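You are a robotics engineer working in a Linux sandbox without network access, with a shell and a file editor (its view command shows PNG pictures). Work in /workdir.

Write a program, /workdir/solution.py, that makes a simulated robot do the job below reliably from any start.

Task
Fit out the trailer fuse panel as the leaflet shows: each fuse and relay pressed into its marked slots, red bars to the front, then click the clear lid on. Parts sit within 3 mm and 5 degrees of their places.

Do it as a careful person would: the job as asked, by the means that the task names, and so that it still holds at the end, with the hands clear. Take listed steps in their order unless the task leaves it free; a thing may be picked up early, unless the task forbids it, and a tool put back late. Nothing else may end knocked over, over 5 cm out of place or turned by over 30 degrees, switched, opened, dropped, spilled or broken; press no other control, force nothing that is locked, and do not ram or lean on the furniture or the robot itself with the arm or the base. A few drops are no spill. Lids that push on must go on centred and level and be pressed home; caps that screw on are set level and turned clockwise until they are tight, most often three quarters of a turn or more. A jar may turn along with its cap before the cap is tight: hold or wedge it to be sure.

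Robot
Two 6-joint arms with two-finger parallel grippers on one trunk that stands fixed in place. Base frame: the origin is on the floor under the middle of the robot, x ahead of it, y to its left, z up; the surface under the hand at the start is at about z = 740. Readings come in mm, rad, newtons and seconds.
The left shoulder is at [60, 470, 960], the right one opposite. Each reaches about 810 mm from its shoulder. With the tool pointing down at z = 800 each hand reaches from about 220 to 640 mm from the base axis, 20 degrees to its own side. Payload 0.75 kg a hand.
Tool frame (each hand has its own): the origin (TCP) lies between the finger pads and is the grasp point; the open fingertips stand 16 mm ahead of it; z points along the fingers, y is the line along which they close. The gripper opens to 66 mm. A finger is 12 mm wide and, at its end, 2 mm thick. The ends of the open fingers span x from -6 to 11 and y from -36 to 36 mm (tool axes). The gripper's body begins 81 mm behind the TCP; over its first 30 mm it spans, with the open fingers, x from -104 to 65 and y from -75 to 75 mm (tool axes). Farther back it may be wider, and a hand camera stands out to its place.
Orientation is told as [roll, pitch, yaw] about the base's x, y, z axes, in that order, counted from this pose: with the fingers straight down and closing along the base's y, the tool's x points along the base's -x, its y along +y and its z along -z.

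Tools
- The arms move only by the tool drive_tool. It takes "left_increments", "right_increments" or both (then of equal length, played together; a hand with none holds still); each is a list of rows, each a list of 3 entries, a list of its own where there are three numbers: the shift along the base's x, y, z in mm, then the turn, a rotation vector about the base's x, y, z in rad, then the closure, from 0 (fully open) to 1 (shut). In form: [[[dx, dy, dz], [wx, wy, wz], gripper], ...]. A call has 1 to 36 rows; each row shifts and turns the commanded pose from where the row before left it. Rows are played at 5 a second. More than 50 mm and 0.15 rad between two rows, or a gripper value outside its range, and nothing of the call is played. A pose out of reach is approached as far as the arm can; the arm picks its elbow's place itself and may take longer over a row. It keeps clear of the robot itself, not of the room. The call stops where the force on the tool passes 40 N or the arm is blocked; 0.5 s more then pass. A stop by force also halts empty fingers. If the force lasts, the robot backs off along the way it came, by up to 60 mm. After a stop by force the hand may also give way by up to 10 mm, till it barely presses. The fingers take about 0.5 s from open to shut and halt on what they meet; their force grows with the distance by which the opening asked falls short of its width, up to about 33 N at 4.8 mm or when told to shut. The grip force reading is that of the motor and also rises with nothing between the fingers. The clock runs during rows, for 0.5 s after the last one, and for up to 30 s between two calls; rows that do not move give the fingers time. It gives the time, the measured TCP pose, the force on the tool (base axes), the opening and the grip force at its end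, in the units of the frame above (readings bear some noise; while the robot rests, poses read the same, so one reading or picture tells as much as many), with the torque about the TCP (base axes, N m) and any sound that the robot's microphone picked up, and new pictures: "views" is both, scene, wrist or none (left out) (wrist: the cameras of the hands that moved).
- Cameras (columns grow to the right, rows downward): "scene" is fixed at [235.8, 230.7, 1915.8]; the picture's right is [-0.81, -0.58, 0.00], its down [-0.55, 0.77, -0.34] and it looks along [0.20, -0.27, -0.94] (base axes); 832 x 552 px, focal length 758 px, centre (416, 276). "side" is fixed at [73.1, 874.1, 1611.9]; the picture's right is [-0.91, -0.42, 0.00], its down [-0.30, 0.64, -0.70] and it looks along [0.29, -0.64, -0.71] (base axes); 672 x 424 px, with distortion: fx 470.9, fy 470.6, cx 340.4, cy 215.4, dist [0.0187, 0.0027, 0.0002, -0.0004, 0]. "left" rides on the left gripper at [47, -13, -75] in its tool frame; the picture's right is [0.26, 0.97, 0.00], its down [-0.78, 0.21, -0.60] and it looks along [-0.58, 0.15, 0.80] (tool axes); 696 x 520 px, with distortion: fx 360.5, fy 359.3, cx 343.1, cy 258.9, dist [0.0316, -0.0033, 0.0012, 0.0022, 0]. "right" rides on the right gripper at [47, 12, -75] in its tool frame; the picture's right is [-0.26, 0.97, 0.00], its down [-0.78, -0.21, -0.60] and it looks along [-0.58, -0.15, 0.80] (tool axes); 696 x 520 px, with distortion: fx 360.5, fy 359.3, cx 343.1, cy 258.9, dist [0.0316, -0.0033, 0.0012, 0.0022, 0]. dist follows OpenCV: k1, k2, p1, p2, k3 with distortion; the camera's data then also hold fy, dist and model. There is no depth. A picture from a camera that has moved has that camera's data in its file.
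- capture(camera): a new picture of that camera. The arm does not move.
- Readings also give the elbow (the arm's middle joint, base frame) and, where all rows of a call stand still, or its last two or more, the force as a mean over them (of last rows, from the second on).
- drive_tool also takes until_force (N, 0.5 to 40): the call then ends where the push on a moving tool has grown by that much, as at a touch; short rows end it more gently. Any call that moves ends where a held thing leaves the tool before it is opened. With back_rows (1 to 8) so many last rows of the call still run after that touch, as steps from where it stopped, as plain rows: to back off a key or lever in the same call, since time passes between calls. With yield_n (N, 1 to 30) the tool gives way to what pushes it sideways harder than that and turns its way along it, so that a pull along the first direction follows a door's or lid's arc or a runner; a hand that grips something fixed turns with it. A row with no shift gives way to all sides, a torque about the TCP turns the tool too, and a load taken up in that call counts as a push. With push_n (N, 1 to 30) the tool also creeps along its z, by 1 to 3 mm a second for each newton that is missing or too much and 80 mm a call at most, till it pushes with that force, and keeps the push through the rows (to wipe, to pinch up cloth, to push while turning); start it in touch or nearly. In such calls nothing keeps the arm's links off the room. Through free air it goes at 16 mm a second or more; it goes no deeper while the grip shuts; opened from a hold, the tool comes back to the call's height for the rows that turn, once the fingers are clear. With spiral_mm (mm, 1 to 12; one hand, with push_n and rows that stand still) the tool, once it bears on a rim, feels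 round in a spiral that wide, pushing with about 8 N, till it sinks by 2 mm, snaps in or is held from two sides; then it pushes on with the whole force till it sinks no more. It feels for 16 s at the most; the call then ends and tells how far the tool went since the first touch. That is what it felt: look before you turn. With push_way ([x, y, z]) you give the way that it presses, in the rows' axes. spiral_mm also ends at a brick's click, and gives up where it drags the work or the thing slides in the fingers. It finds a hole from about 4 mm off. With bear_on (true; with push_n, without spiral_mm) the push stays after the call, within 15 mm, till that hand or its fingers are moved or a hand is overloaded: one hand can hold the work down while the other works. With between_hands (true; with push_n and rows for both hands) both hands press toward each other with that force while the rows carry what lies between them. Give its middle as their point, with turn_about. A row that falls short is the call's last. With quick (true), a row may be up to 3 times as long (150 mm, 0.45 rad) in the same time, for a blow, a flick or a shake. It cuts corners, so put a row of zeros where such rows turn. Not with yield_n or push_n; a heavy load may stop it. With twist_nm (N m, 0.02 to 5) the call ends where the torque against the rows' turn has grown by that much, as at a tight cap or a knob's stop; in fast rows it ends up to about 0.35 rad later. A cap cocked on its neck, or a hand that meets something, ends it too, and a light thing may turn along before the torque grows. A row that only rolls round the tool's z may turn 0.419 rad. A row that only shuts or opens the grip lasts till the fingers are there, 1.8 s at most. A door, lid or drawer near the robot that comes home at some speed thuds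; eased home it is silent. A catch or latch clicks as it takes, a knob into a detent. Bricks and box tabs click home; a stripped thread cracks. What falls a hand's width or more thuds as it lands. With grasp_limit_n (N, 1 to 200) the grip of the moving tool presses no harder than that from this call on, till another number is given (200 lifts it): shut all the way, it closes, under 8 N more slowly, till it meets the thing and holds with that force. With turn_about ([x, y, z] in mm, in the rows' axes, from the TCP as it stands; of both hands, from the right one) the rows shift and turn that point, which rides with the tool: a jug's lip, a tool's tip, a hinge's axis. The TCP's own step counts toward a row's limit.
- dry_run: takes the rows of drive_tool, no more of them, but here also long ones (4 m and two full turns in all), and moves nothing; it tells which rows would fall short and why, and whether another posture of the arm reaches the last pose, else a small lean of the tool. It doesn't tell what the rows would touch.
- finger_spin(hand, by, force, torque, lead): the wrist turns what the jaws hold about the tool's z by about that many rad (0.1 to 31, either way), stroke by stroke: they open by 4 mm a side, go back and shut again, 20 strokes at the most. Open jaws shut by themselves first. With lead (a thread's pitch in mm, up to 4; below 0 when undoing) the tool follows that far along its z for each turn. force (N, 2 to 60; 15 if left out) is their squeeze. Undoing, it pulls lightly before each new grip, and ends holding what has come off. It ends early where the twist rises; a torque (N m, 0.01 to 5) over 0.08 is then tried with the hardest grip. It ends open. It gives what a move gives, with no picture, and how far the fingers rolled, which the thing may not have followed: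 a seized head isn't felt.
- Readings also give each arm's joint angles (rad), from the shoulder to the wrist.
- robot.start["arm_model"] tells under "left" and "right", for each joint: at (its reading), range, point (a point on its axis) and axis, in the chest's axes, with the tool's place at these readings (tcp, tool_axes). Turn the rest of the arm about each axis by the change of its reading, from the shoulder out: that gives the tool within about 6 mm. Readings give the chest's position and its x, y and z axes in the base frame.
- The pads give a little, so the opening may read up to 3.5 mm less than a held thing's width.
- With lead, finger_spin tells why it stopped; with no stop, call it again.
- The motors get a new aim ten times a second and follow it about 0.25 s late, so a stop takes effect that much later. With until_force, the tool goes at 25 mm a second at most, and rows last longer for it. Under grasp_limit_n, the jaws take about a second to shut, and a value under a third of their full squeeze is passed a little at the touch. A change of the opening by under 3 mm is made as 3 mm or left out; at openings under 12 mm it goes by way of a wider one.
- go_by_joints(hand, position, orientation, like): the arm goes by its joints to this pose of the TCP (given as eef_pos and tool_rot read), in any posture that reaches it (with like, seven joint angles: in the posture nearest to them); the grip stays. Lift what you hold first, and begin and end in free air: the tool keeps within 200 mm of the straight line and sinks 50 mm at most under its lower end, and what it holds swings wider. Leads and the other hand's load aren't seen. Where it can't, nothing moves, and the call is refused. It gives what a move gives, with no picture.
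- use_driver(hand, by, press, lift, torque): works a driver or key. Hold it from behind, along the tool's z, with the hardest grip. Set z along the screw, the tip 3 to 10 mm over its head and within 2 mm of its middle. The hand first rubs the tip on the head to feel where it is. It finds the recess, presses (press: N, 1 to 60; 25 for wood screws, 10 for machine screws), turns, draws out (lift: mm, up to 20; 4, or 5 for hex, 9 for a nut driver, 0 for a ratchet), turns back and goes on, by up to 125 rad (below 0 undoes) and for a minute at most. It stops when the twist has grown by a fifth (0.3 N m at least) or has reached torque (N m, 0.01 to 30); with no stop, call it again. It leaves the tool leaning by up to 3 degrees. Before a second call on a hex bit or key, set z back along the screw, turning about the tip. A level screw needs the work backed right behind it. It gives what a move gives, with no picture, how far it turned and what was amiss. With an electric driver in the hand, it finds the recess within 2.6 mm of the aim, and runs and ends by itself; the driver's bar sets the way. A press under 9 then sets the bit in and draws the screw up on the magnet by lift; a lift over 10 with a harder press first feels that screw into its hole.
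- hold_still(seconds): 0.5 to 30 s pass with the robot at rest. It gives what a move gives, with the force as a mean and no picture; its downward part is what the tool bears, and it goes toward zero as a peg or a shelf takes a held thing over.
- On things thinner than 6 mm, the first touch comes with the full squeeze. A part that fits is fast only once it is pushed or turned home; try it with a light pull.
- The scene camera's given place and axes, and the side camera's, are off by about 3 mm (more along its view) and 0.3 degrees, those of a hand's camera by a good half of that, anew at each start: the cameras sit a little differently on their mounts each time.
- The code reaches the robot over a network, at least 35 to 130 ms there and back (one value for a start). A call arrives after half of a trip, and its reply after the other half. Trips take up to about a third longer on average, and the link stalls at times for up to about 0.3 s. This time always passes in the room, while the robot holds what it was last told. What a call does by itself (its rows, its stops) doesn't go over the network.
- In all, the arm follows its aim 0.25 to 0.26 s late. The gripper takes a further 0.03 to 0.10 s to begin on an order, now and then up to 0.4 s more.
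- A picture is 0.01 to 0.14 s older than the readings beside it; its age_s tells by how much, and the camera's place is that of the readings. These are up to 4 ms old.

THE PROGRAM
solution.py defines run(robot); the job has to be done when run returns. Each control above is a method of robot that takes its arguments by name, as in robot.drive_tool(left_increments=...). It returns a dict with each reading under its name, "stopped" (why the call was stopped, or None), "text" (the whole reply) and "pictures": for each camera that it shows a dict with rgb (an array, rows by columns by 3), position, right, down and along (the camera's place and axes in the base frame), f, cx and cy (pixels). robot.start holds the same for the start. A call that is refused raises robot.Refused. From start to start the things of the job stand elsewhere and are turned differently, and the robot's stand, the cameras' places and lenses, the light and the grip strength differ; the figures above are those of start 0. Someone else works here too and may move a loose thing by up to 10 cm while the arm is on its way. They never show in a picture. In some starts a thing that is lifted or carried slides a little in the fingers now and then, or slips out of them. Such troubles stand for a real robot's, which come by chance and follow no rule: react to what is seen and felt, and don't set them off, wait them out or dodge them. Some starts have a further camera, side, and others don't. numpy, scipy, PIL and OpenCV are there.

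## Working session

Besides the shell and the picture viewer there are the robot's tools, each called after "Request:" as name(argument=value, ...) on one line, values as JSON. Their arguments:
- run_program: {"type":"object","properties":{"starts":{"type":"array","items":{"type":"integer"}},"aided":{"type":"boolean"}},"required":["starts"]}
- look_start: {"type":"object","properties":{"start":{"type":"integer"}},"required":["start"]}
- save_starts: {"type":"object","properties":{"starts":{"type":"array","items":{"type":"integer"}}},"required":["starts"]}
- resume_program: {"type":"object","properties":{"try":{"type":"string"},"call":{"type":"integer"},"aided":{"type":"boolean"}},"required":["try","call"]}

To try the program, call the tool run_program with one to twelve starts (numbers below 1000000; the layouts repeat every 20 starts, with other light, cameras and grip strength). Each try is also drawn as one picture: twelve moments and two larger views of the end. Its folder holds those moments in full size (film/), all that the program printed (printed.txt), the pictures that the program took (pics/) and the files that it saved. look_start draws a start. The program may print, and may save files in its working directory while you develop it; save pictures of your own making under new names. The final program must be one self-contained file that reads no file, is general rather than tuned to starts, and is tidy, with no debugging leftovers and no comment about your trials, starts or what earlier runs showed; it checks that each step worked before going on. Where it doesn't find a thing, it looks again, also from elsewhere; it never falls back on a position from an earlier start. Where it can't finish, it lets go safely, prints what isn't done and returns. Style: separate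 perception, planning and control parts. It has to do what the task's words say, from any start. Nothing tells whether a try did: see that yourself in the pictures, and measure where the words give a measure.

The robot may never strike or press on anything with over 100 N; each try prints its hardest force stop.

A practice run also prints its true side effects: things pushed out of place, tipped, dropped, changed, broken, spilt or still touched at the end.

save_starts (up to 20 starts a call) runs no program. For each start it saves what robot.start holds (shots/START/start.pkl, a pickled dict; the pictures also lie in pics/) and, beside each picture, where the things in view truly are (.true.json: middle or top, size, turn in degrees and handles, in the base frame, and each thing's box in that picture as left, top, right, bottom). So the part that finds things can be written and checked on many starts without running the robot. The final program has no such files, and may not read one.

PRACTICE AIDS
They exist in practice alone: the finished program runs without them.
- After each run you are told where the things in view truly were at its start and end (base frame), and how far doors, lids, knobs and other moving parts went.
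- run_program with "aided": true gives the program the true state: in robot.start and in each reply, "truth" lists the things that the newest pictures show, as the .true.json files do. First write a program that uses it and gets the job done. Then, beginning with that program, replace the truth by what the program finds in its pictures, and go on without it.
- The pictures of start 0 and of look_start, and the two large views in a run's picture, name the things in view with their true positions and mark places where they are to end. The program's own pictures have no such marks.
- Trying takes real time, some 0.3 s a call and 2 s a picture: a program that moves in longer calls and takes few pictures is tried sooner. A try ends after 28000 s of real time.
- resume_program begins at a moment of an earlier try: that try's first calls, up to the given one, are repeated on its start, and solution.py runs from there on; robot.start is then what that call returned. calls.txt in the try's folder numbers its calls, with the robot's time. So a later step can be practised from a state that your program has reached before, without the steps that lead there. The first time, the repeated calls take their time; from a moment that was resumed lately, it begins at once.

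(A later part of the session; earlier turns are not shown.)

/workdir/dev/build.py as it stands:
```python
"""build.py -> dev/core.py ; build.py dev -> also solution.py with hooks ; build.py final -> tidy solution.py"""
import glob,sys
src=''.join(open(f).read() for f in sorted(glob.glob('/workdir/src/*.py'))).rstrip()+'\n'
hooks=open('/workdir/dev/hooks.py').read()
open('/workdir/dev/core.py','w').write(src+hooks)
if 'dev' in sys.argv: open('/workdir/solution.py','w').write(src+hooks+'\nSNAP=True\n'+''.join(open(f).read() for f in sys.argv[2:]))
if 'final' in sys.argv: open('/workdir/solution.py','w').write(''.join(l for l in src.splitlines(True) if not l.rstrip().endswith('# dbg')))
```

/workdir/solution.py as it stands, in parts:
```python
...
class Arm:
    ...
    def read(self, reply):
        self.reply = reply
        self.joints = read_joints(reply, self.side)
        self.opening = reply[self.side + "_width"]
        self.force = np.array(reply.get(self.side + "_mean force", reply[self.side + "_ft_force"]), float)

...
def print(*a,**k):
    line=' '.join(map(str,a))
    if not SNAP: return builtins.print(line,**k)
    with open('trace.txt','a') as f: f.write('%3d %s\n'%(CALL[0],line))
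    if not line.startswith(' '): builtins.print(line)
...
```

```bash
cd /workdir; for r in runs/046_*; do echo $r; grep -E "DEAF|WEAK|pull|unheard|Trying" $r/trace.txt | sed -E 's/([0-9]\.[0-9])[0-9]{5,}/\1/; s/ +/ /g' | awk '{ if ($2=="pull") printf(" p%s:%s", $3,$4); else if ($2=="unheard") printf(" %s", $0); else printf("\n%s", $0)}'; echo; done
```

```text
runs/046_start105

 72 WEAK  77 unheard [-0.5 -0.2 -5.3 -0.2 0.2 0.2]
 79 Trying again, since the STOP relay doesn't click home. p0:0.4 p4:1.0 p7:1.4
131 DEAF 146 unheard [-0.1 0. -0.3 -0.2 0.4 -0.1] p0:0.0 p4:0.0 p7:0.1
202 WEAK 207 unheard [-0.3 -0.3 -3.4 -0.1 0.1 -0.1]
209 Trying again, since the 40 A fuse doesn't click home. p0:0.8 p4:0.8 p7:1.1
252 DEAF 267 unheard [-0.1 0.2 0.6 0.8 0.4 -0.2] p0:0.1 p4:1.2 p7:2.3
270 Trying again, since the 30 A fuse doesn't click home. p0:4.8
341 WEAK 346 unheard [-0.2 1.1 -1.2 -0.1 0.1 0.2] p0:2.3
347 Trying again, since the lid doesn't click home. p0:0.5 p4:3.4
runs/046_start106

 39 DEAF  54 unheard [ 0.1 -0.2 -0.3 -0.2 -2.8 0.1] p0:0.0 p4:0.1 p7:0.0
148 WEAK 153 unheard [ 0.1 0.2 -4.8 -0.4 0.3 -0. ]
155 Trying again, since the TURN relay doesn't click home. p0:0.2 p4:2.0
212 DEAF 227 unheard [-0.1 -0.2 0.4 -1. 0.6 -0.4] p0:0.0 p4:0.3 p7:0.4
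289 WEAK 294 unheard [-0.1 0.2 -4.3 0.2 -0.2 -0.5]
296 Trying again, since the 30 A fuse doesn't click home. p0:0.6 p4:0.9 p7:1.4
340 DEAF 355 unheard [-0.3 0.7 -0.1 0.4 -0.3 -0. ] p0:0.1 p4:0.5 p7:0.4
runs/046_start3

 74 WEAK  79 unheard [ 0.1 -0.4 -4.4 -0.6 -0. -0.2]
 81 Trying again, since the STOP relay doesn't click home. p0:0.2 p4:0.5 p7:0.9
129 DEAF 144 unheard [ 0.1 0.2 -0.7 3.6 0. 0.1] p0:0.1 p4:0.4 p7:0.4
201 WEAK 206 unheard [-0.2 1.5 -3.4 0.7 -0.3 0.2]
208 Trying again, since the 40 A fuse doesn't click home. p0:0.1 p4:1.2 p7:1.4
255 DEAF 270 unheard [-0.2 2.3 1.8 1.1 0.1 -0.1] p0:0.1 p4:0.2 p7:0.8
339 WEAK 344 unheard [ 0. -0.4 -1.3 -0.2 -0. -0.3] p0:0.2 p4:1.3 p7:2.3
347 Trying again, since the lid doesn't click home. p0:4.3
runs/046_start8

 41 WEAK  46 unheard [-0.3 -0.1 -4.5 0.1 0.3 -0.1]
 48 Trying again, since the TAIL relay doesn't click home. p0:1.0 p4:1.7
 99 DEAF 114 unheard [-0.1 0. -0.2 -0.2 1. -0. ] p0:-0.0 p4:0.1 p7:0.1
172 WEAK 177 unheard [-0.3 -0.8 -4.2 -0.4 0.1 0.3]
179 Trying again, since the 50 A fuse doesn't click home. p0:0.3 p4:0.5 p7:1.7
237 DEAF 252 unheard [-0.2 -1.7 1.2 0.6 -0.2 0.3] p0:0.2 p4:0.3 p7:0.4
308 WEAK 313 unheard [-0.2 0.2 -4.5 -0.1 -0.2 0.1]
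315 Trying again, since the 20 A fuse doesn't click home. p0:-0.0 p4:1.1 p7:1.5
359 DEAF 374 unheard [ 0.2 -0.3 -0.6 0.1 -0.4 -0.1] p0:0.0 p4:0.0 p7:0.0
```

```bash
cd /workdir; cp -r src dev/src_046; python3 dev/build.py final; cp solution.py dev/final_b.py; wc solution.py; grep -n -i -E "dbg|snap\(|D6|pickle|open\(|imwrite|trial|start [0-9]|run [0-9]" solution.py; awk 'length>128{print FILENAME": "FNR": "length}' solution.py; grep -n "print(" solution.py; python3 -m pyflakes solution.py 2>&1 | head; python3 - <<'E'
import ast,re,collections
s=open('/workdir/solution.py').read(); t=ast.parse(s)
words=collections.Counter(re.findall(r'[A-Za-z_]\w*',s))
names=set()
for n in ast.walk(t):
    if isinstance(n,(ast.FunctionDef,ast.ClassDef)): names.add(n.name)
    elif isinstance(n,ast.Name) and isinstance(n.ctx,ast.Store): names.add(n.id)
    elif isinstance(n,ast.Attribute) and isinstance(n.ctx,ast.Store): names.add(n.attr)
    elif isinstance(n,ast.alias): names.add(n.asname or n.name)
print('used once:',[n for n in names if words[n]<2])
E
sed -n 1,45p solution.py; cat src/d_calibration.py
```

```text
 1860 11231 94191 solution.py
1758:                print(f"Trying again, since {trouble}.")
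1857:        print(f"Stopped, since {trouble}.")
1860:    print("Not fitted: " + ", ".join(undone) + "." if undone else "All relays, fuses and the lid are fitted.")
python3.13: No module named pyflakes
used once: []
"""Fits the relays, the fuses and the lid to the trailer fuse panel.

Lengths are in mm and angles in rad. A pose is a 4 x 4 matrix, in the base frame unless its name says otherwise.
"""
import itertools
from contextlib import suppress
from dataclasses import dataclass, field
from functools import cache, cached_property

import cv2
import numpy as np
from scipy.optimize import linear_sum_assignment
from scipy.spatial import ConvexHull
from scipy.spatial.transform import Rotation

# ======================================================================================================================
# Geometry
# ======================================================================================================================
X, Y, Z = np.eye(3)
DEG = np.pi / 180


def frame(rotation=None, position=(0, 0, 0)):
    pose = np.eye(4)
    if rotation is not None:
        pose[:3, :3] = rotation
    pose[:3, 3] = position
    return pose


def shift(x=0.0, y=0.0, z=0.0):
    return frame(position=(x, y, z))


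def turn(axis, angle):
    return frame(Rotation.from_rotvec(np.multiply(axis, angle)).as_matrix())


def invert(pose):
    return frame(pose[:3, :3].T, -pose[:3, :3].T @ pose[:3, 3])


def place(pose, points):
    return np.asarray(points, float) @ pose[:3, :3].T + pose[:3, 3]

# ======================================================================================================================
# Perception: where the hands and the panel truly are
# ======================================================================================================================
class Calibration:
    """A Kalman filter for the panel's place and, per hand, the errors of its joint readings and of its camera's mount."""

    PANEL_ERRORS = [5, 5, 1.5, 0.03]
    HAND_ERRORS = [0.015, 0.007, 0.007, 0.05, 0.02, 0.035] + [1.2, 1.2, 2.0, 0.004, 0.004, 0.004]
    UNEXPLAINED = np.diag(np.square([0.2, 0.2, 0.2, 0.0015, 0.0015, 0.0015]))
    BLOCKS = {"left": slice(4, 16), "right": slice(16, 28)}

    def __init__(self, start):
        self.first_panel = None
        self.given_mounts = {side: invert(read_pose(start, side)) @ View(start["pictures"][side]).pose for side in SIDES}
        self.state = np.zeros(28)
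        self.covariance = np.diag(np.square(self.PANEL_ERRORS + 2 * self.HAND_ERRORS))

    @property
    def pose(self):
        """The panel's."""
        return shift(*self.state[:3]) @ self.first_panel @ turn(Z, self.state[3])

    def mount(self, side):
        return self.given_mounts[side] @ from_vector(self.state[self.BLOCKS[side]][6:])

    def tool(self, side, joints):
        return forward(SHOULDERS[side], joints + self.state[self.BLOCKS[side]][:6])[0]

    def joints_for(self, side, pose):
        """The joint readings at which the tool truly has this pose."""
        return inverse(SHOULDERS[side], pose) - self.state[self.BLOCKS[side]][:6]

    def panel_from_camera(self, side, joints):
        """The panel's pose in a camera's frame, and how that changes with the state."""
        state, poses = self.state, []
        for step in np.vstack([np.zeros(28), 1e-5 * np.eye(28)]):
            self.state = state + step
            poses.append(invert(self.tool(side, joints) @ self.mount(side)) @ self.pose)
        self.state = state
        return poses[0], np.array([to_vector(invert(poses[0]) @ pose) for pose in poses[1:]]).T / 1e-5

    def observe(self, side, joints, view, others=()):
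        """Matches the panel in a hand's view, and learns from it if the match is good."""
        panel = self.pose
        _, slope = self.panel_from_camera(side, joints)
        spread = slope @ self.covariance @ slope.T + self.UNEXPLAINED
        doubt = np.sqrt(np.diag(spread)[:2].sum())
        start = panel
        if doubt > 2.5:
            yaws = np.arange(-6, 7, 3) * DEG
            _, start = search(view, [(PANEL, np.eye(4))], [panel @ turn(Z, yaw) for yaw in yaws], 8 + 2.5 * doubt, 0.7)
        reach = int(np.clip(4 + 3 * doubt * view.scale_at(panel[:3, 3]), 5, 14))
        match = align(view, PANEL, panel, spread, reach, others, start)
        if match.count < 25 or match.share < 0.6:
            return None
        seen, before = invert(view.pose) @ match.pose, self.state
        for _ in range(3):
            expected, slope = self.panel_from_camera(side, joints)
            spread = slope @ self.covariance @ slope.T + self.UNEXPLAINED
            gain = self.covariance @ slope.T @ np.linalg.inv(spread)
            self.state = before + gain @ (to_vector(invert(expected) @ seen) + slope @ (self.state - before))
        remaining = np.linalg.inv(np.linalg.inv(spread) + match.information)
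        self.covariance = self.covariance - gain @ (spread - remaining) @ gain.T
        view.pose = self.pose @ invert(seen)
        return match
```

Request:
run_program(starts=[124,125,126,127,128,129,130,131,132,133,134,135], aided=false)

```text
start 124: the program ran to its end; ended at 566 s after 275 calls; force stops 0; side effects: none; picture: runs/047_start124/film.png
truly, at the start (base frame, mm): plug-in relay middle [370.0, -179.0, 767.0], turned -19.0 degrees; plug-in relay middle [431.0, -199.0, 767.0], turned -109.0 degrees; plug-in relay middle [310.0, -158.0, 767.0], turned 161.0 degrees; maxi fuse middle [435.0, 228.0, 765.0], turned -51.0 degrees; maxi fuse middle [364.0, 171.0, 765.0], turned -51.0 degrees; maxi fuse middle [471.0, 257.0, 765.0], turned -51.0 degrees; maxi fuse middle [400.0, 199.0, 765.0], turned -51.0 degrees; clear panel lid middle [292.0, 3.0, 770.0], turned -90.0 degrees; wooden relay block middle [370.0, -179.0, 750.0], turned -109.0 degrees; wooden fuse block middle [417.0, 214.0, 750.0], turned -51.0 degrees; banded short socket middle [360.0, 435.0, 759.0], turned -61.0 degrees; banded short socket middle [435.0, 430.0, 759.0], turned -77.0 degrees; fuse panel leaflet middle [673.0, -107.0, 873.0], turned -81.0 degrees; banded deep socket middle [520.0, 430.0, 778.0], turned -109.0 degrees
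truly, at the end (base frame, mm): plug-in relay middle [474.0, 72.0, 778.0], turned -90.0 degrees; plug-in relay middle [474.0, 20.0, 778.0], turned -90.0 degrees; plug-in relay middle [474.0, -32.0, 778.0], turned -90.0 degrees; maxi fuse middle [429.0, 77.0, 775.0], turned -90.0 degrees; maxi fuse middle [429.0, 39.0, 775.0], turned -90.0 degrees; maxi fuse middle [429.0, 1.0, 775.0], turned -90.0 degrees; maxi fuse middle [429.0, -37.0, 775.0], turned -90.0 degrees; clear panel lid middle [450.0, 20.0, 792.0], turned -90.0 degrees; banded short socket middle [370.0, 500.0, 759.0], turned -135.0 degrees; banded short socket middle [360.0, 435.0, 759.0], turned -61.0 degrees; banded short socket middle [445.0, 495.0, 759.0], turned -93.0 degrees; banded short socket middle [435.0, 430.0, 759.0], turned -77.0 degrees; banded deep socket middle [530.0, 500.0, 778.0], turned -125.0 degrees; banded deep socket middle [520.0, 430.0, 778.0], turned -109.0 degrees; socket holder middle [460.0, 720.0, 753.0], turned -90.0 degrees; wooden fuse block middle [405.0, 221.0, 750.0], turned -52.0 degrees
All relays, fuses and the lid are fitted.

start 125: the program ran to its end; ended at 562 s after 273 calls; force stops 0; side effects: none; picture: runs/047_start125/film.png
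truly, at the start (base frame, mm): plug-in relay middle [355.0, -372.0, 767.0], turned -16.0 degrees; plug-in relay middle [416.0, -390.0, 767.0], turned -106.0 degrees; plug-in relay middle [293.0, -355.0, 767.0], turned 164.0 degrees; maxi fuse middle [405.0, 14.0, 765.0], turned -102.0 degrees; maxi fuse middle [315.0, 33.0, 765.0], turned -102.0 degrees; maxi fuse middle [450.0, 5.0, 765.0], turned -102.0 degrees; maxi fuse middle [360.0, 24.0, 765.0], turned -102.0 degrees; clear panel lid middle [309.0, -186.0, 770.0], turned 99.0 degrees; wooden fuse block middle [383.0, 19.0, 750.0], turned -102.0 degrees; wooden relay block middle [355.0, -372.0, 750.0], turned -106.0 degrees; banded short socket middle [360.0, 235.0, 759.0], turned -61.0 degrees; banded short socket middle [435.0, 230.0, 759.0], turned -77.0 degrees; banded deep socket middle [520.0, 230.0, 778.0], turned -109.0 degrees; banded short socket middle [370.0, 300.0, 759.0], turned -135.0 degrees; banded short socket middle [445.0, 295.0, 759.0], turned -93.0 degrees; fuse panel leaflet middle [694.0, -213.0, 873.0], turned -99.0 degrees
truly, at the end (base frame, mm): plug-in relay middle [474.0, -128.0, 778.0], turned -90.0 degrees; plug-in relay middle [474.0, -180.0, 777.0], turned -90.0 degrees; plug-in relay middle [474.0, -232.0, 777.0], turned -90.0 degrees; maxi fuse middle [429.0, -124.0, 775.0], turned -90.0 degrees; maxi fuse middle [429.0, -162.0, 775.0], turned -90.0 degrees; maxi fuse middle [429.0, -199.0, 775.0], turned -90.0 degrees; maxi fuse middle [429.0, -237.0, 775.0], turned -90.0 degrees; clear panel lid middle [450.0, -180.0, 792.0], turned 90.0 degrees; wooden relay block middle [346.0, -376.0, 750.0], turned -105.0 degrees; socket holder middle [460.0, 520.0, 753.0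], turned -90.0 degrees; banded short socket middle [370.0, 300.0, 759.0], turned -135.0 degrees; banded short socket middle [445.0, 295.0, 759.0], turned -93.0 degrees; banded short socket middle [360.0, 235.0, 759.0], turned -61.0 degrees; banded short socket middle [435.0, 230.0, 759.0], turned -77.0 degrees; banded deep socket middle [530.0, 300.0, 778.0], turned -125.0 degrees
Trying again, since the 30 A fuse is not where it was.
All relays, fuses and the lid are fitted.

start 126: the program ran to its end; ended at 620 s after 282 calls; force stops 0; side effects: none; picture: runs/047_start126/film.png
truly, at the start (base frame, mm): plug-in relay middle [450.0, -248.0, 767.0], turned 15.0 degrees; plug-in relay middle [512.0, -231.0, 767.0], turned -75.0 degrees; plug-in relay middle [388.0, -265.0, 767.0], turned -165.0 degrees; maxi fuse middle [478.0, 153.0, 765.0], turned -92.0 degrees; maxi fuse middle [386.0, 156.0, 765.0], turned -92.0 degrees; maxi fuse middle [524.0, 152.0, 765.0], turned -92.0 degrees; maxi fuse middle [432.0, 154.0, 765.0], turned -92.0 degrees; clear panel lid middle [354.0, 16.0, 770.0], turned -85.0 degrees; wooden fuse block middle [455.0, 154.0, 750.0], turned -92.0 degrees; banded short socket middle [410.0, 385.0, 759.0], turned -61.0 degrees; wooden relay block middle [450.0, -248.0, 750.0], turned -75.0 degrees; banded short socket middle [485.0, 380.0, 759.0], turned -77.0 degrees; fuse panel leaflet middle [741.0, 24.0, 873.0], turned -103.0 degrees; banded deep socket middle [570.0, 380.0, 778.0], turned -109.0 degrees
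truly, at the end (base frame, mm): plug-in relay middle [524.0, 22.0, 778.0], turned -90.0 degrees; plug-in relay middle [524.0, -30.0, 778.0], turned -90.0 degrees; plug-in relay middle [524.0, -82.0, 778.0], turned -90.0 degrees; maxi fuse middle [479.0, 27.0, 775.0], turned -90.0 degrees; maxi fuse middle [479.0, -11.0, 775.0], turned -90.0 degrees; maxi fuse middle [479.0, -49.0, 775.0], turned -90.0 degrees; maxi fuse middle [479.0, -87.0, 775.0], turned -90.0 degrees; clear panel lid middle [500.0, -30.0, 792.0], turned -90.0 degrees; banded short socket middle [420.0, 450.0, 759.0], turned -135.0 degrees; banded short socket middle [410.0, 385.0, 759.0], turned -61.0 degrees; banded short socket middle [495.0, 445.0, 759.0], turned -93.0 degrees; banded short socket middle [485.0, 380.0, 759.0], turned -77.0 degrees; socket holder middle [510.0, 670.0, 753.0], turned -90.0 degrees; banded deep socket middle [580.0, 450.0, 778.0], turned -125.0 degrees; banded deep socket middle [570.0, 380.0, 778.0], turned -109.0 degrees; wooden relay block middle [445.0, -253.0, 750.0], turned -75.0 degrees
All relays, fuses and the lid are fitted.

start 127: the program ran to its end; ended at 700 s after 331 calls; force stops 0; side effects: none; picture: runs/047_start127/film.png
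truly, at the start (base frame, mm): plug-in relay middle [313.0, -245.0, 767.0], turned 23.0 degrees; plug-in relay middle [372.0, -220.0, 767.0], turned -67.0 degrees; plug-in relay middle [254.0, -270.0, 767.0], turned -157.0 degrees; maxi fuse middle [442.0, 161.0, 765.0], turned -71.0 degrees; maxi fuse middle [355.0, 131.0, 765.0], turned -71.0 degrees; maxi fuse middle [486.0, 176.0, 765.0], turned -71.0 degrees; maxi fuse middle [399.0, 146.0, 765.0], turned -71.0 degrees; clear panel lid middle [266.0, -20.0, 770.0], turned -89.0 degrees; wooden relay block middle [313.0, -245.0, 750.0], turned -67.0 degrees; wooden fuse block middle [421.0, 154.0, 750.0], turned -71.0 degrees; fuse panel leaflet middle [648.0, 81.0, 873.0], turned -91.0 degrees; banded short socket middle [310.0, 385.0, 759.0], turned -61.0 degrees
truly, at the end (base frame, mm): plug-in relay middle [424.0, 22.0, 778.0], turned -92.0 degrees; plug-in relay middle [424.0, -30.0, 778.0], turned -90.0 degrees; plug-in relay middle [424.0, -82.0, 778.0], turned -90.0 degrees; maxi fuse middle [379.0, 27.0, 775.0], turned -90.0 degrees; maxi fuse middle [379.0, -11.0, 775.0], turned -90.0 degrees; maxi fuse middle [379.0, -48.0, 775.0], turned -90.0 degrees; maxi fuse middle [379.0, -87.0, 775.0], turned -90.0 degrees; clear panel lid middle [400.0, -30.0, 792.0], turned -90.0 degrees; banded short socket middle [320.0, 450.0, 759.0], turned -135.0 degrees; banded short socket middle [310.0, 385.0, 759.0], turned -61.0 degrees; banded short socket middle [395.0, 445.0, 759.0], turned -93.0 degrees; banded short socket middle [385.0, 380.0, 759.0], turned -77.0 degrees; banded deep socket middle [480.0, 450.0, 778.0], turned -125.0 degrees; socket holder middle [410.0, 670.0, 753.0], turned -90.0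 degrees; banded deep socket middle [470.0, 380.0, 778.0], turned -109.0 degrees; wooden relay block middle [306.0, -249.0, 750.0], turned -67.0 degrees
Trying again, since the lid doesn't go in.
Trying again, since the right arm was stopped: stopped in row 9 (right hand): the held thing left the tool; the commanded pose is now the measured one.
All relays, fuses and the lid are fitted.

start 128: the program ran to its end; ended at 530 s after 260 calls; force stops 0; side effects: none; picture: runs/047_start128/film.png
truly, at the start (base frame, mm): plug-in relay middle [371.0, -329.0, 767.0], turned -34.0 degrees; plug-in relay middle [424.0, -365.0, 767.0], turned -124.0 degrees; plug-in relay middle [319.0, -293.0, 767.0], turned 146.0 degrees; maxi fuse middle [393.0, 98.0, 765.0], turned -118.0 degrees; maxi fuse middle [312.0, 141.0, 765.0], turned -118.0 degrees; maxi fuse middle [433.0, 76.0, 765.0], turned -118.0 degrees; maxi fuse middle [352.0, 119.0, 765.0], turned -118.0 degrees; clear panel lid middle [249.0, -67.0, 770.0], turned -93.0 degrees; wooden fuse block middle [373.0, 109.0, 750.0], turned -118.0 degrees; wooden relay block middle [371.0, -329.0, 750.0], turned -124.0 degrees; banded short socket middle [385.0, 280.0, 759.0], turned -77.0 degrees; banded short socket middle [310.0, 285.0, 759.0], turned -61.0 degrees; banded deep socket middle [470.0, 280.0, 778.0], turned -109.0 degrees; fuse panel leaflet middle [657.0, -80.0, 873.0], turned -96.0 degrees; banded short socket middle [395.0, 345.0, 759.0], turned -93.0 degrees; banded short socket middle [320.0, 350.0, 759.0], turned -135.0 degrees
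truly, at the end (base frame, mm): plug-in relay middle [424.0, -78.0, 778.0], turned -90.0 degrees; plug-in relay middle [424.0, -130.0, 778.0], turned -90.0 degrees; plug-in relay middle [424.0, -182.0, 777.0], turned -90.0 degrees; maxi fuse middle [379.0, -73.0, 775.0], turned -90.0 degrees; maxi fuse middle [379.0, -110.0, 774.0], turned -90.0 degrees; maxi fuse middle [379.0, -150.0, 774.0], turned -90.0 degrees; maxi fuse middle [379.0, -188.0, 775.0], turned -90.0 degrees; clear panel lid middle [400.0, -130.0, 792.0], turned -90.0 degrees; banded short socket middle [320.0, 350.0, 759.0], turned -135.0 degrees; socket holder middle [410.0, 570.0, 753.0], turned -90.0 degrees; banded short socket middle [395.0, 345.0, 759.0], turned -93.0 degrees; wooden relay block middle [365.0, -331.0, 750.0], turned -125.0 degrees; banded short socket middle [310.0, 285.0, 759.0], turned -61.0 degrees; banded deep socket middle [480.0, 350.0, 778.0], turned -125.0 degrees; banded short socket middle [385.0, 280.0, 759.0], turned -77.0 degrees; banded deep socket middle [470.0, 280.0, 778.0], turned -109.0 degrees
All relays, fuses and the lid are fitted.

start 129: the program ran to its end; ended at 544 s after 268 calls; force stops 0; side effects: none; picture: runs/047_start129/film.png
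truly, at the start (base frame, mm): plug-in relay middle [372.0, -160.0, 767.0], turned 8.0 degrees; plug-in relay middle [436.0, -151.0, 767.0], turned -82.0 degrees; plug-in relay middle [309.0, -169.0, 767.0], turned -172.0 degrees; maxi fuse middle [437.0, 242.0, 765.0], turned -78.0 degrees; maxi fuse middle [348.0, 223.0, 765.0], turned -78.0 degrees; maxi fuse middle [482.0, 252.0, 765.0], turned -78.0 degrees; maxi fuse middle [392.0, 232.0, 765.0], turned -78.0 degrees; clear panel lid middle [300.0, -6.0, 770.0], turned -90.0 degrees; wooden relay block middle [372.0, -160.0, 750.0], turned -82.0 degrees; wooden fuse block middle [415.0, 237.0, 750.0], turned -78.0 degrees
truly, at the end (base frame, mm): plug-in relay middle [474.0, 72.0, 778.0], turned -90.0 degrees; plug-in relay middle [474.0, 20.0, 778.0], turned -90.0 degrees; plug-in relay middle [474.0, -32.0, 778.0], turned -90.0 degrees; maxi fuse middle [429.0, 77.0, 775.0], turned -90.0 degrees; maxi fuse middle [429.0, 38.0, 775.0], turned -90.0 degrees; maxi fuse middle [429.0, 1.0, 775.0], turned -90.0 degrees; maxi fuse middle [429.0, -37.0, 775.0], turned -90.0 degrees; clear panel lid middle [450.0, 20.0, 792.0], turned -90.0 degrees; banded short socket middle [370.0, 500.0, 759.0], turned -135.0 degrees; banded short socket middle [360.0, 435.0, 759.0], turned -61.0 degrees; banded short socket middle [445.0, 495.0, 759.0], turned -93.0 degrees; banded short socket middle [435.0, 430.0, 759.0], turned -77.0 degrees; banded deep socket middle [530.0, 500.0, 778.0], turned -125.0 degrees; banded deep socket middle [520.0, 430.0, 778.0], turned -109.0 degrees; socket holder middle [460.0, 720.0, 753.0], turned -90.0 degrees; wooden fuse block middle [398.0, 241.0, 750.0], turned -78.0 degrees
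Trying again, since the lid is not where it was.
All relays, fuses and the lid are fitted.

start 130: the program ran to its end; ended at 531 s after 260 calls; force stops 0; side effects: none; picture: runs/047_start130/film.png
truly, at the start (base frame, mm): plug-in relay middle [444.0, -297.0, 767.0], turned 22.0 degrees; plug-in relay middle [504.0, -273.0, 767.0], turned -68.0 degrees; plug-in relay middle [385.0, -320.0, 767.0], turned -158.0 degrees; maxi fuse middle [467.0, 120.0, 765.0], turned -100.0 degrees; maxi fuse middle [376.0, 135.0, 765.0], turned -100.0 degrees; maxi fuse middle [512.0, 112.0, 765.0], turned -100.0 degrees; maxi fuse middle [421.0, 127.0, 765.0], turned -100.0 degrees; clear panel lid middle [310.0, -66.0, 770.0], turned 72.0 degrees; wooden relay block middle [444.0, -297.0, 750.0], turned -68.0 degrees; wooden fuse block middle [444.0, 124.0, 750.0], turned -100.0 degrees; fuse panel leaflet middle [682.0, -74.0, 873.0], turned -82.0 degrees; banded short socket middle [360.0, 335.0, 759.0], turned -61.0 degrees; banded short socket middle [435.0, 330.0, 759.0], turned -77.0 degrees
truly, at the end (base frame, mm): plug-in relay middle [474.0, -29.0, 778.0], turned -89.0 degrees; plug-in relay middle [474.0, -80.0, 778.0], turned -90.0 degrees; plug-in relay middle [474.0, -132.0, 778.0], turned -90.0 degrees; maxi fuse middle [429.0, -22.0, 775.0], turned -90.0 degrees; maxi fuse middle [429.0, -61.0, 775.0], turned -90.0 degrees; maxi fuse middle [429.0, -99.0, 775.0], turned -90.0 degrees; maxi fuse middle [429.0, -138.0, 775.0], turned -90.0 degrees; clear panel lid middle [450.0, -80.0, 792.0], turned 90.0 degrees; banded short socket middle [370.0, 400.0, 759.0], turned -135.0 degrees; banded short socket middle [360.0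, 335.0, 759.0], turned -61.0 degrees; banded short socket middle [445.0, 395.0, 759.0], turned -93.0 degrees; socket holder middle [460.0, 620.0, 753.0], turned -90.0 degrees; banded short socket middle [435.0, 330.0, 759.0], turned -77.0 degrees; wooden relay block middle [435.0, -301.0, 750.0], turned -68.0 degrees; banded deep socket middle [530.0, 400.0, 778.0], turned -125.0 degrees; banded deep socket middle [520.0, 330.0, 778.0], turned -109.0 degrees
All relays, fuses and the lid are fitted.

start 131: the program ran to its end; ended at 539 s after 264 calls; force stops 0; side effects: none; picture: runs/047_start131/film.png
truly, at the start (base frame, mm): plug-in relay middle [382.0, -309.0, 767.0], turned -2.0 degrees; plug-in relay middle [446.0, -311.0, 767.0], turned -92.0 degrees; plug-in relay middle [318.0, -307.0, 767.0], turned 178.0 degrees; maxi fuse middle [389.0, 96.0, 765.0], turned -93.0 degrees; maxi fuse middle [297.0, 101.0, 765.0], turned -93.0 degrees; maxi fuse middle [435.0, 94.0, 765.0], turned -93.0 degrees; maxi fuse middle [343.0, 99.0, 765.0], turned -93.0 degrees; clear panel lid middle [245.0, -113.0, 770.0], turned 87.0 degrees; wooden relay block middle [382.0, -309.0, 750.0], turned -92.0 degrees; wooden fuse block middle [366.0, 97.0, 750.0], turned -93.0 degrees; fuse panel leaflet middle [658.0, -54.0, 873.0], turned -84.0 degrees; banded short socket middle [310.0, 335.0, 759.0], turned -61.0 degrees; banded short socket middle [385.0, 330.0, 759.0], turned -77.0 degrees
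truly, at the end (base frame, mm): plug-in relay middle [424.0, -28.0, 778.0], turned -90.0 degrees; plug-in relay middle [424.0, -80.0, 777.0], turned -90.0 degrees; plug-in relay middle [424.0, -132.0, 778.0], turned -90.0 degrees; maxi fuse middle [379.0, -23.0, 775.0], turned -90.0 degrees; maxi fuse middle [379.0, -61.0, 774.0], turned -90.0 degrees; maxi fuse middle [379.0, -99.0, 775.0], turned -90.0 degrees; maxi fuse middle [379.0, -138.0, 775.0], turned -90.0 degrees; clear panel lid middle [400.0, -80.0, 792.0], turned 90.0 degrees; banded short socket middle [320.0, 400.0, 759.0], turned -135.0 degrees; banded short socket middle [310.0, 335.0, 759.0], turned -61.0 degrees; banded short socket middle [395.0, 395.0, 759.0], turned -93.0 degrees; socket holder middle [410.0, 620.0, 753.0], turned -90.0 degrees; wooden relay block middle [373.0, -312.0, 750.0], turned -91.0 degrees; banded short socket middle [385.0, 330.0, 759.0], turned -77.0 degrees; banded deep socket middle [480.0, 400.0, 778.0], turned -125.0 degrees; banded deep socket middle [470.0, 330.0, 778.0], turned -109.0 degrees
All relays, fuses and the lid are fitted.

start 132: the program ran to its end; ended at 540 s after 264 calls; force stops 0; side effects: none; picture: runs/047_start132/film.png
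truly, at the start (base frame, mm): plug-in relay middle [384.0, -253.0, 767.0], turned 23.0 degrees; plug-in relay middle [443.0, -227.0, 767.0], turned -67.0 degrees; plug-in relay middle [325.0, -278.0, 767.0], turned -157.0 degrees; maxi fuse middle [374.0, 188.0, 765.0], turned -95.0 degrees; maxi fuse middle [283.0, 196.0, 765.0], turned -95.0 degrees; maxi fuse middle [420.0, 184.0, 765.0], turned -95.0 degrees; maxi fuse middle [328.0, 192.0, 765.0], turned -95.0 degrees; clear panel lid middle [317.0, -27.0, 770.0], turned -89.0 degrees; wooden fuse block middle [351.0, 190.0, 750.0], turned -95.0 degrees; wooden relay block middle [384.0, -253.0, 750.0], turned -67.0 degrees; banded short socket middle [360.0, 385.0, 759.0], turned -61.0 degrees
truly, at the end (base frame, mm): plug-in relay middle [474.0, 21.0, 778.0], turned -89.0 degrees; plug-in relay middle [474.0, -30.0, 778.0], turned -90.0 degrees; plug-in relay middle [474.0, -82.0, 778.0], turned -90.0 degrees; maxi fuse middle [429.0, 27.0, 775.0], turned -90.0 degrees; maxi fuse middle [429.0, -11.0, 775.0], turned -90.0 degrees; maxi fuse middle [429.0, -48.0, 774.0], turned -90.0 degrees; maxi fuse middle [429.0, -87.0, 775.0], turned -90.0 degrees; clear panel lid middle [450.0, -30.0, 792.0], turned -90.0 degrees; banded short socket middle [370.0, 450.0, 759.0], turned -135.0 degrees; banded short socket middle [360.0, 385.0, 759.0], turned -61.0 degrees; banded short socket middle [445.0, 445.0, 759.0], turned -93.0 degrees; banded short socket middle [435.0, 380.0, 759.0], turned -77.0 degrees; socket holder middle [460.0, 670.0, 753.0], turned -90.0 degrees; banded deep socket middle [530.0, 450.0, 778.0], turned -125.0 degrees; banded deep socket middle [520.0, 380.0, 778.0], turned -109.0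 degrees; wooden relay block middle [380.0, -255.0, 750.0], turned -67.0 degrees
All relays, fuses and the lid are fitted.

start 133: the program ran to its end; ended at 590 s after 291 calls; force stops 0; side effects: none; picture: runs/047_start133/film.png
truly, at the start (base frame, mm): plug-in relay middle [338.0, -406.0, 767.0], turned -24.0 degrees; plug-in relay middle [397.0, -432.0, 767.0], turned -114.0 degrees; plug-in relay middle [280.0, -380.0, 767.0], turned 156.0 degrees; maxi fuse middle [500.0, 27.0, 765.0], turned -89.0 degrees; maxi fuse middle [408.0, 25.0, 765.0], turned -89.0 degrees; maxi fuse middle [546.0, 28.0, 765.0], turned -89.0 degrees; maxi fuse middle [454.0, 26.0, 765.0], turned -89.0 degrees; clear panel lid middle [249.0, -212.0, 770.0], turned -106.0 degrees; wooden fuse block middle [477.0, 27.0, 750.0], turned -89.0 degrees; wooden relay block middle [338.0, -406.0, 750.0], turned -114.0 degrees; fuse panel leaflet middle [658.0, -259.0, 873.0], turned -105.0 degrees; banded short socket middle [385.0, 230.0, 759.0], turned -77.0 degrees; banded short socket middle [310.0, 235.0, 759.0], turned -61.0 degrees; banded deep socket middle [470.0, 230.0, 778.0], turned -109.0 degrees; banded short socket middle [395.0, 295.0, 759.0], turned -93.0 degrees; banded short socket middle [320.0, 300.0, 759.0], turned -135.0 degrees
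truly, at the end (base frame, mm): plug-in relay middle [424.0, -128.0, 778.0], turned -90.0 degrees; plug-in relay middle [424.0, -180.0, 778.0], turned -90.0 degrees; plug-in relay middle [424.0, -232.0, 778.0], turned -90.0 degrees; maxi fuse middle [379.0, -123.0, 775.0], turned -90.0 degrees; maxi fuse middle [379.0, -162.0, 775.0], turned -90.0 degrees; maxi fuse middle [379.0, -199.0, 775.0], turned -90.0 degrees; maxi fuse middle [379.0, -238.0, 775.0], turned -90.0 degrees; clear panel lid middle [400.0, -180.0, 792.0], turned -90.0 degrees; wooden relay block middle [333.0, -407.0, 750.0], turned -114.0 degrees; socket holder middle [410.0, 520.0, 753.0], turned -90.0 degrees; banded short socket middle [320.0, 300.0, 759.0], turned -135.0 degrees; banded short socket middle [395.0, 295.0, 759.0], turned -93.0 degrees; banded short socket middle [310.0, 235.0, 759.0], turned -61.0 degrees; banded deep socket middle [480.0, 300.0, 778.0], turned -125.0 degrees; banded short socket middle [385.0, 230.0, 759.0], turned -77.0 degrees; banded deep socket middle [470.0, 230.0, 778.0], turned -109.0 degrees
All relays, fuses and the lid are fitted.

start 134: the program ran to its end; ended at 531 s after 256 calls; force stops 0; side effects: none; picture: runs/047_start134/film.png
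truly, at the start (base frame, mm): plug-in relay middle [472.0, -384.0, 767.0], turned -9.0 degrees; plug-in relay middle [535.0, -395.0, 767.0], turned -99.0 degrees; plug-in relay middle [409.0, -374.0, 767.0], turned 171.0 degrees; maxi fuse middle [517.0, 14.0, 765.0], turned -108.0 degrees; maxi fuse middle [429.0, 42.0, 765.0], turned -108.0 degrees; maxi fuse middle [561.0, 0.0, 765.0], turned -108.0 degrees; maxi fuse middle [473.0, 28.0, 765.0], turned -108.0 degrees; clear panel lid middle [360.0, -214.0, 770.0], turned -76.0 degrees; wooden fuse block middle [495.0, 21.0, 750.0], turned -108.0 degrees; wooden relay block middle [472.0, -384.0, 750.0], turned -99.0 degrees; banded short socket middle [410.0, 235.0, 759.0], turned -61.0 degrees; banded short socket middle [485.0, 230.0, 759.0], turned -77.0 degrees; banded deep socket middle [570.0, 230.0, 778.0], turned -109.0 degrees; banded short socket middle [420.0, 300.0, 759.0], turned -135.0 degrees; banded short socket middle [495.0, 295.0, 759.0], turned -93.0 degrees; banded deep socket middle [580.0, 300.0, 778.0], turned -125.0 degrees
truly, at the end (base frame, mm): plug-in relay middle [524.0, -128.0, 778.0], turned -90.0 degrees; plug-in relay middle [524.0, -180.0, 778.0], turned -90.0 degrees; plug-in relay middle [524.0, -232.0, 778.0], turned -90.0 degrees; maxi fuse middle [479.0, -124.0, 775.0], turned -90.0 degrees; maxi fuse middle [479.0, -162.0, 775.0], turned -90.0 degrees; maxi fuse middle [479.0, -200.0, 775.0], turned -90.0 degrees; maxi fuse middle [479.0, -238.0, 775.0], turned -90.0 degrees; clear panel lid middle [500.0, -180.0, 792.0], turned -90.0 degrees; wooden relay block middle [463.0, -385.0, 750.0], turned -99.0 degrees; socket holder middle [510.0, 520.0, 753.0],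 turned -90.0 degrees; banded short socket middle [420.0, 300.0, 759.0], turned -135.0 degrees; banded short socket middle [410.0, 235.0, 759.0], turned -61.0 degrees; banded short socket middle [495.0, 295.0, 759.0], turned -93.0 degrees
All relays, fuses and the lid are fitted.

start 135: the program ran to its end; ended at 544 s after 271 calls; force stops 0; side effects: none; picture: runs/047_start135/film.png
truly, at the start (base frame, mm): plug-in relay middle [341.0, -218.0, 767.0], turned -4.0 degrees; plug-in relay middle [405.0, -223.0, 767.0], turned -94.0 degrees; plug-in relay middle [277.0, -214.0, 767.0], turned 176.0 degrees; maxi fuse middle [386.0, 184.0, 765.0], turned -64.0 degrees; maxi fuse middle [303.0, 144.0, 765.0], turned -64.0 degrees; maxi fuse middle [427.0, 205.0, 765.0], turned -64.0 degrees; maxi fuse middle [345.0, 164.0, 765.0], turned -64.0 degrees; clear panel lid middle [304.0, -26.0, 770.0], turned -99.0 degrees; wooden relay block middle [341.0, -218.0, 750.0], turned -94.0 degrees; wooden fuse block middle [365.0, 174.0, 750.0], turned -64.0 degrees; fuse panel leaflet middle [683.0, 81.0, 873.0], turned -81.0 degrees; banded short socket middle [360.0, 385.0, 759.0], turned -61.0 degrees; banded short socket middle [435.0, 380.0, 759.0], turned -77.0 degrees; banded deep socket middle [520.0, 380.0, 778.0], turned -109.0 degrees
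truly, at the end (base frame, mm): plug-in relay middle [474.0, 22.0, 778.0], turned -90.0 degrees; plug-in relay middle [474.0, -30.0, 778.0], turned -90.0 degrees; plug-in relay middle [474.0, -82.0, 778.0], turned -90.0 degrees; maxi fuse middle [429.0, 27.0, 775.0], turned -90.0 degrees; maxi fuse middle [429.0, -11.0, 775.0], turned -90.0 degrees; maxi fuse middle [429.0, -49.0, 775.0], turned -90.0 degrees; maxi fuse middle [429.0, -87.0, 775.0], turned -90.0 degrees; clear panel lid middle [450.0, -30.0, 792.0], turned -90.0 degrees; banded short socket middle [370.0, 450.0, 759.0], turned -135.0 degrees; banded short socket middle [360.0, 385.0, 759.0], turned -61.0 degrees; banded short socket middle [445.0, 445.0, 759.0], turned -93.0 degrees; banded short socket middle [435.0, 380.0, 759.0], turned -77.0 degrees; socket holder middle [460.0, 670.0, 753.0], turned -90.0 degrees; banded deep socket middle [530.0, 450.0, 778.0], turned -125.0 degrees; banded deep socket middle [520.0, 380.0, 778.0], turned -109.0 degrees; wooden relay block middle [335.0, -222.0, 750.0], turned -93.0 degrees
All relays, fuses and the lid are fitted.
```

View /workdir/runs/047_start127/film.png

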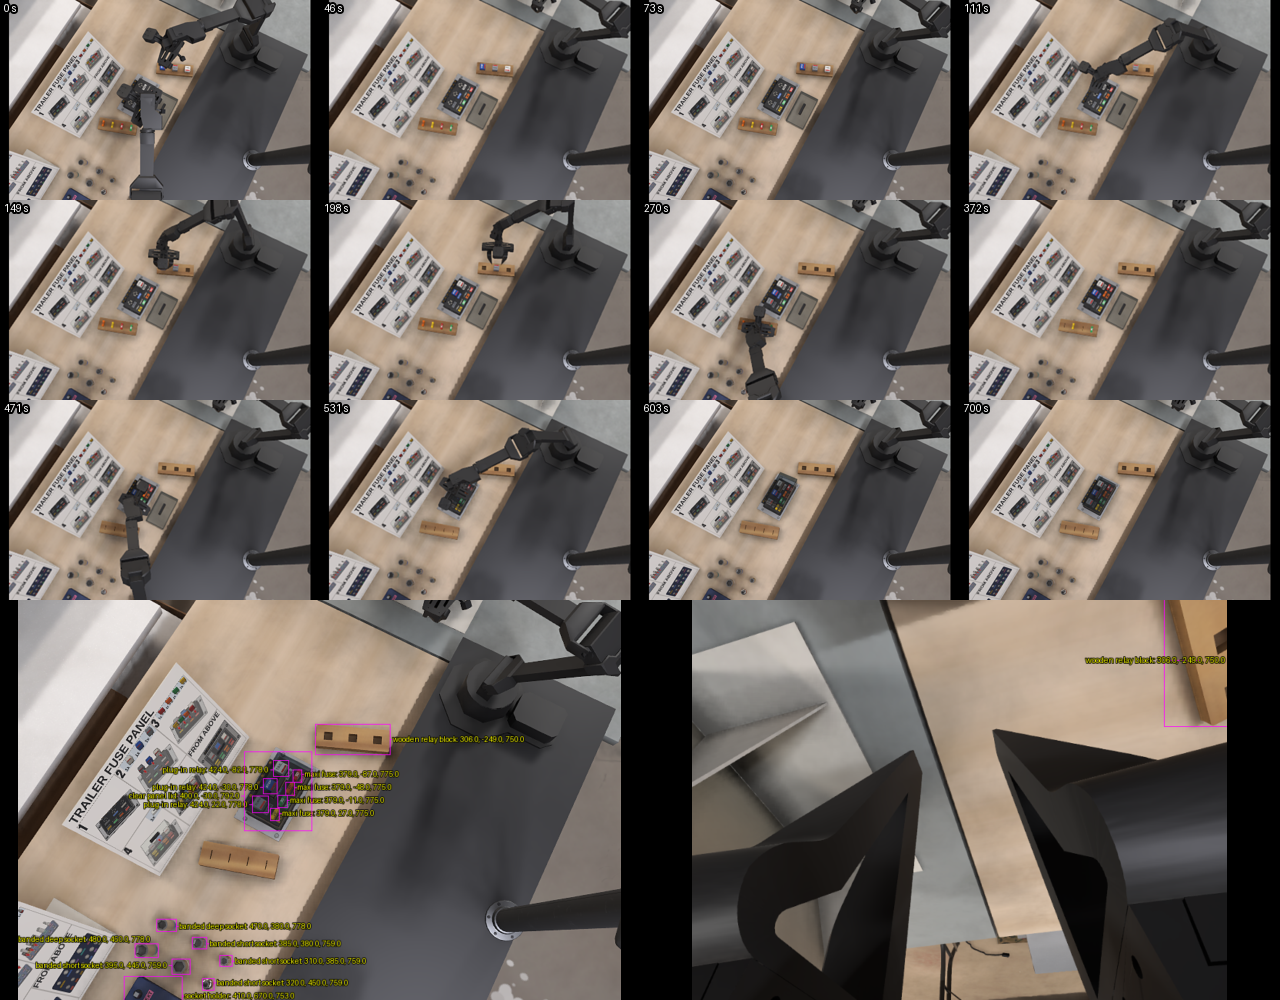

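```bash
cd /workdir; cat dev/pm.py; ls runs/047_start127 runs/047_start127/film; ls runs/047_start127/pics/*.png | tail -32 | xargs -n1 basename | tr '\n' ' '; echo; tail -75 runs/047_start127/calls.txt | cut -c1-110 | awk 'NR%2==0'; grep -il -E "thud" runs/047_*/calls.txt runs/047_*/printed.txt
```

```text
import sys,cv2,numpy as np
run=sys.argv[1]; names=sys.argv[2:]
ims=[]
for n in names:
    im=cv2.imread(f'runs/{run}/pics/{n}.png'); im=((im/255.)**.75*255).astype(np.uint8)
    im=cv2.resize(im,(640,478)); cv2.putText(im,n,(8,24),0,.8,(0,255,255),2); ims.append(im)
while len(ims)%3: ims.append(np.zeros_like(ims[0]))
cv2.imwrite('view/pm.png',np.vstack([np.hstack(ims[i:i+3]) for i in range(0,len(ims),3)]))
runs/047_start127:
calls.txt
film
film.png
pics
printed.txt
solution.py

runs/047_start127/film:
00_0s.png
01_46s.png
02_73s.png
03_111s.png
04_149s.png
05_198s.png
06_270s.png
07_372s.png
08_471s.png
09_531s.png
10_603s.png
11_700s.png
277_right.png 279_right.png 282_right.png 286_right.png 288_right.png 290_right.png 292_right.png 295_right.png 298_right.png 302_right.png 305_right.png 308_right.png 311_right.png 315_right.png 318_right.png 321_right.png 323_right.png 325_right.png 327_right.png 330_right.png 338_scene.png 340_right.png 342_right.png 344_right.png 351_right.png 353_right.png 356_right.png 359_right.png 361_right.png 363_right.png 365_right.png 376_right.png 
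258 530.6 s drive_tool
260 533.8 s drive_tool
262 539.4 s drive_tool
264 543.5 s drive_tool
266 546.6 s drive_tool
268 552.3 s drive_tool
270 556.3 s drive_tool
272 559.4 s drive_tool
274 563.9 s drive_tool
276 568.0 s drive_tool
278 571.0 s drive_tool
280 574.7 s drive_tool
282 578.3 s drive_tool
284 582.2 s drive_tool
286 587.6 s drive_tool
288 591.7 s drive_tool
290 596.5 s drive_tool
292 599.2 s drive_tool
294 603.5 s capture
296 613.8 s drive_tool
298 618.8 s drive_tool
300 623.8 s drive_tool
302 645.6 s drive_tool
304 652.6 s drive_tool
306 655.7 s drive_tool
308 659.2 s drive_tool
310 662.7 s drive_tool
312 666.4 s drive_tool
314 669.4 s drive_tool
316 672.9 s drive_tool
318 676.3 s drive_tool
320 679.8 s drive_tool
322 683.1 s drive_tool
324 686.1 s drive_tool
326 689.2 s drive_tool
328 693.0 s drive_tool
330 695.1 s drive_tool
```

```bash
cd /workdir; ls runs/047_start127/pics/*.png | tail -38 | head -8 | xargs -n1 basename | tr '\n' ' '; python3 dev/pm.py 047_start127 279_right 282_right 288_right 290_right 292_right 305_right 321_right 330_right 340_right; python3 -c "
import cv2; im=cv2.imread('view/pm.png'); cv2.imwrite('view/pm.png',cv2.resize(im,None,fx=.72,fy=.72,interpolation=cv2.INTER_AREA))"
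```

```text
252_left.png 256_left.png 258_left.png 260_left.png 270_left.png 272_scene.png 277_right.png 279_right.png 
```

View /workdir/view/pm.png

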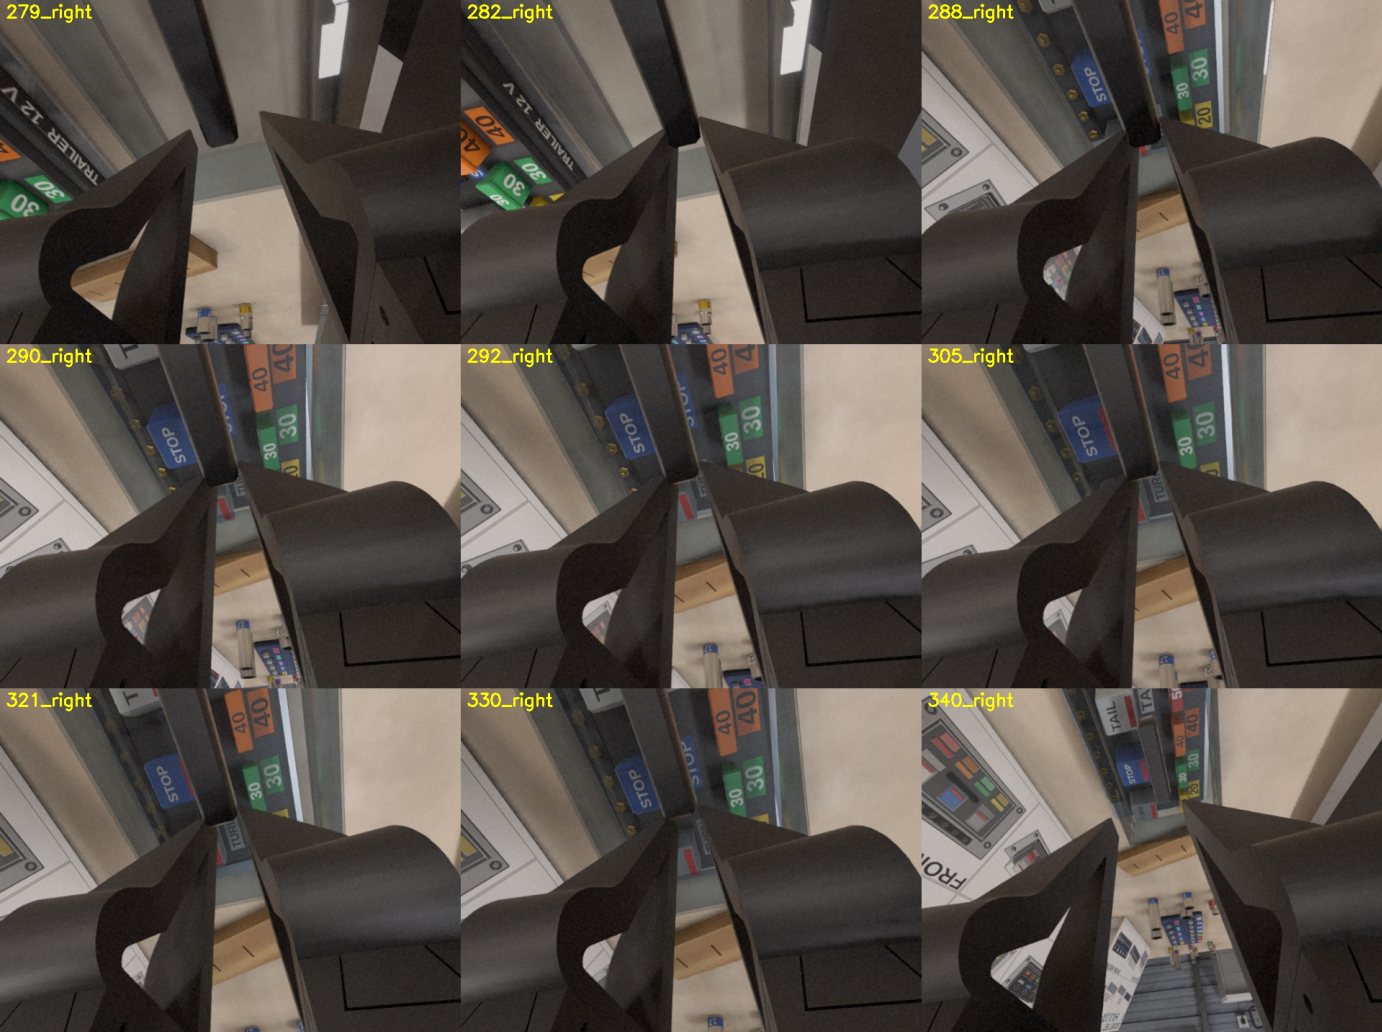

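```bash
cd /workdir; python3 dev/build.py dev
```

```text
(no output)
```

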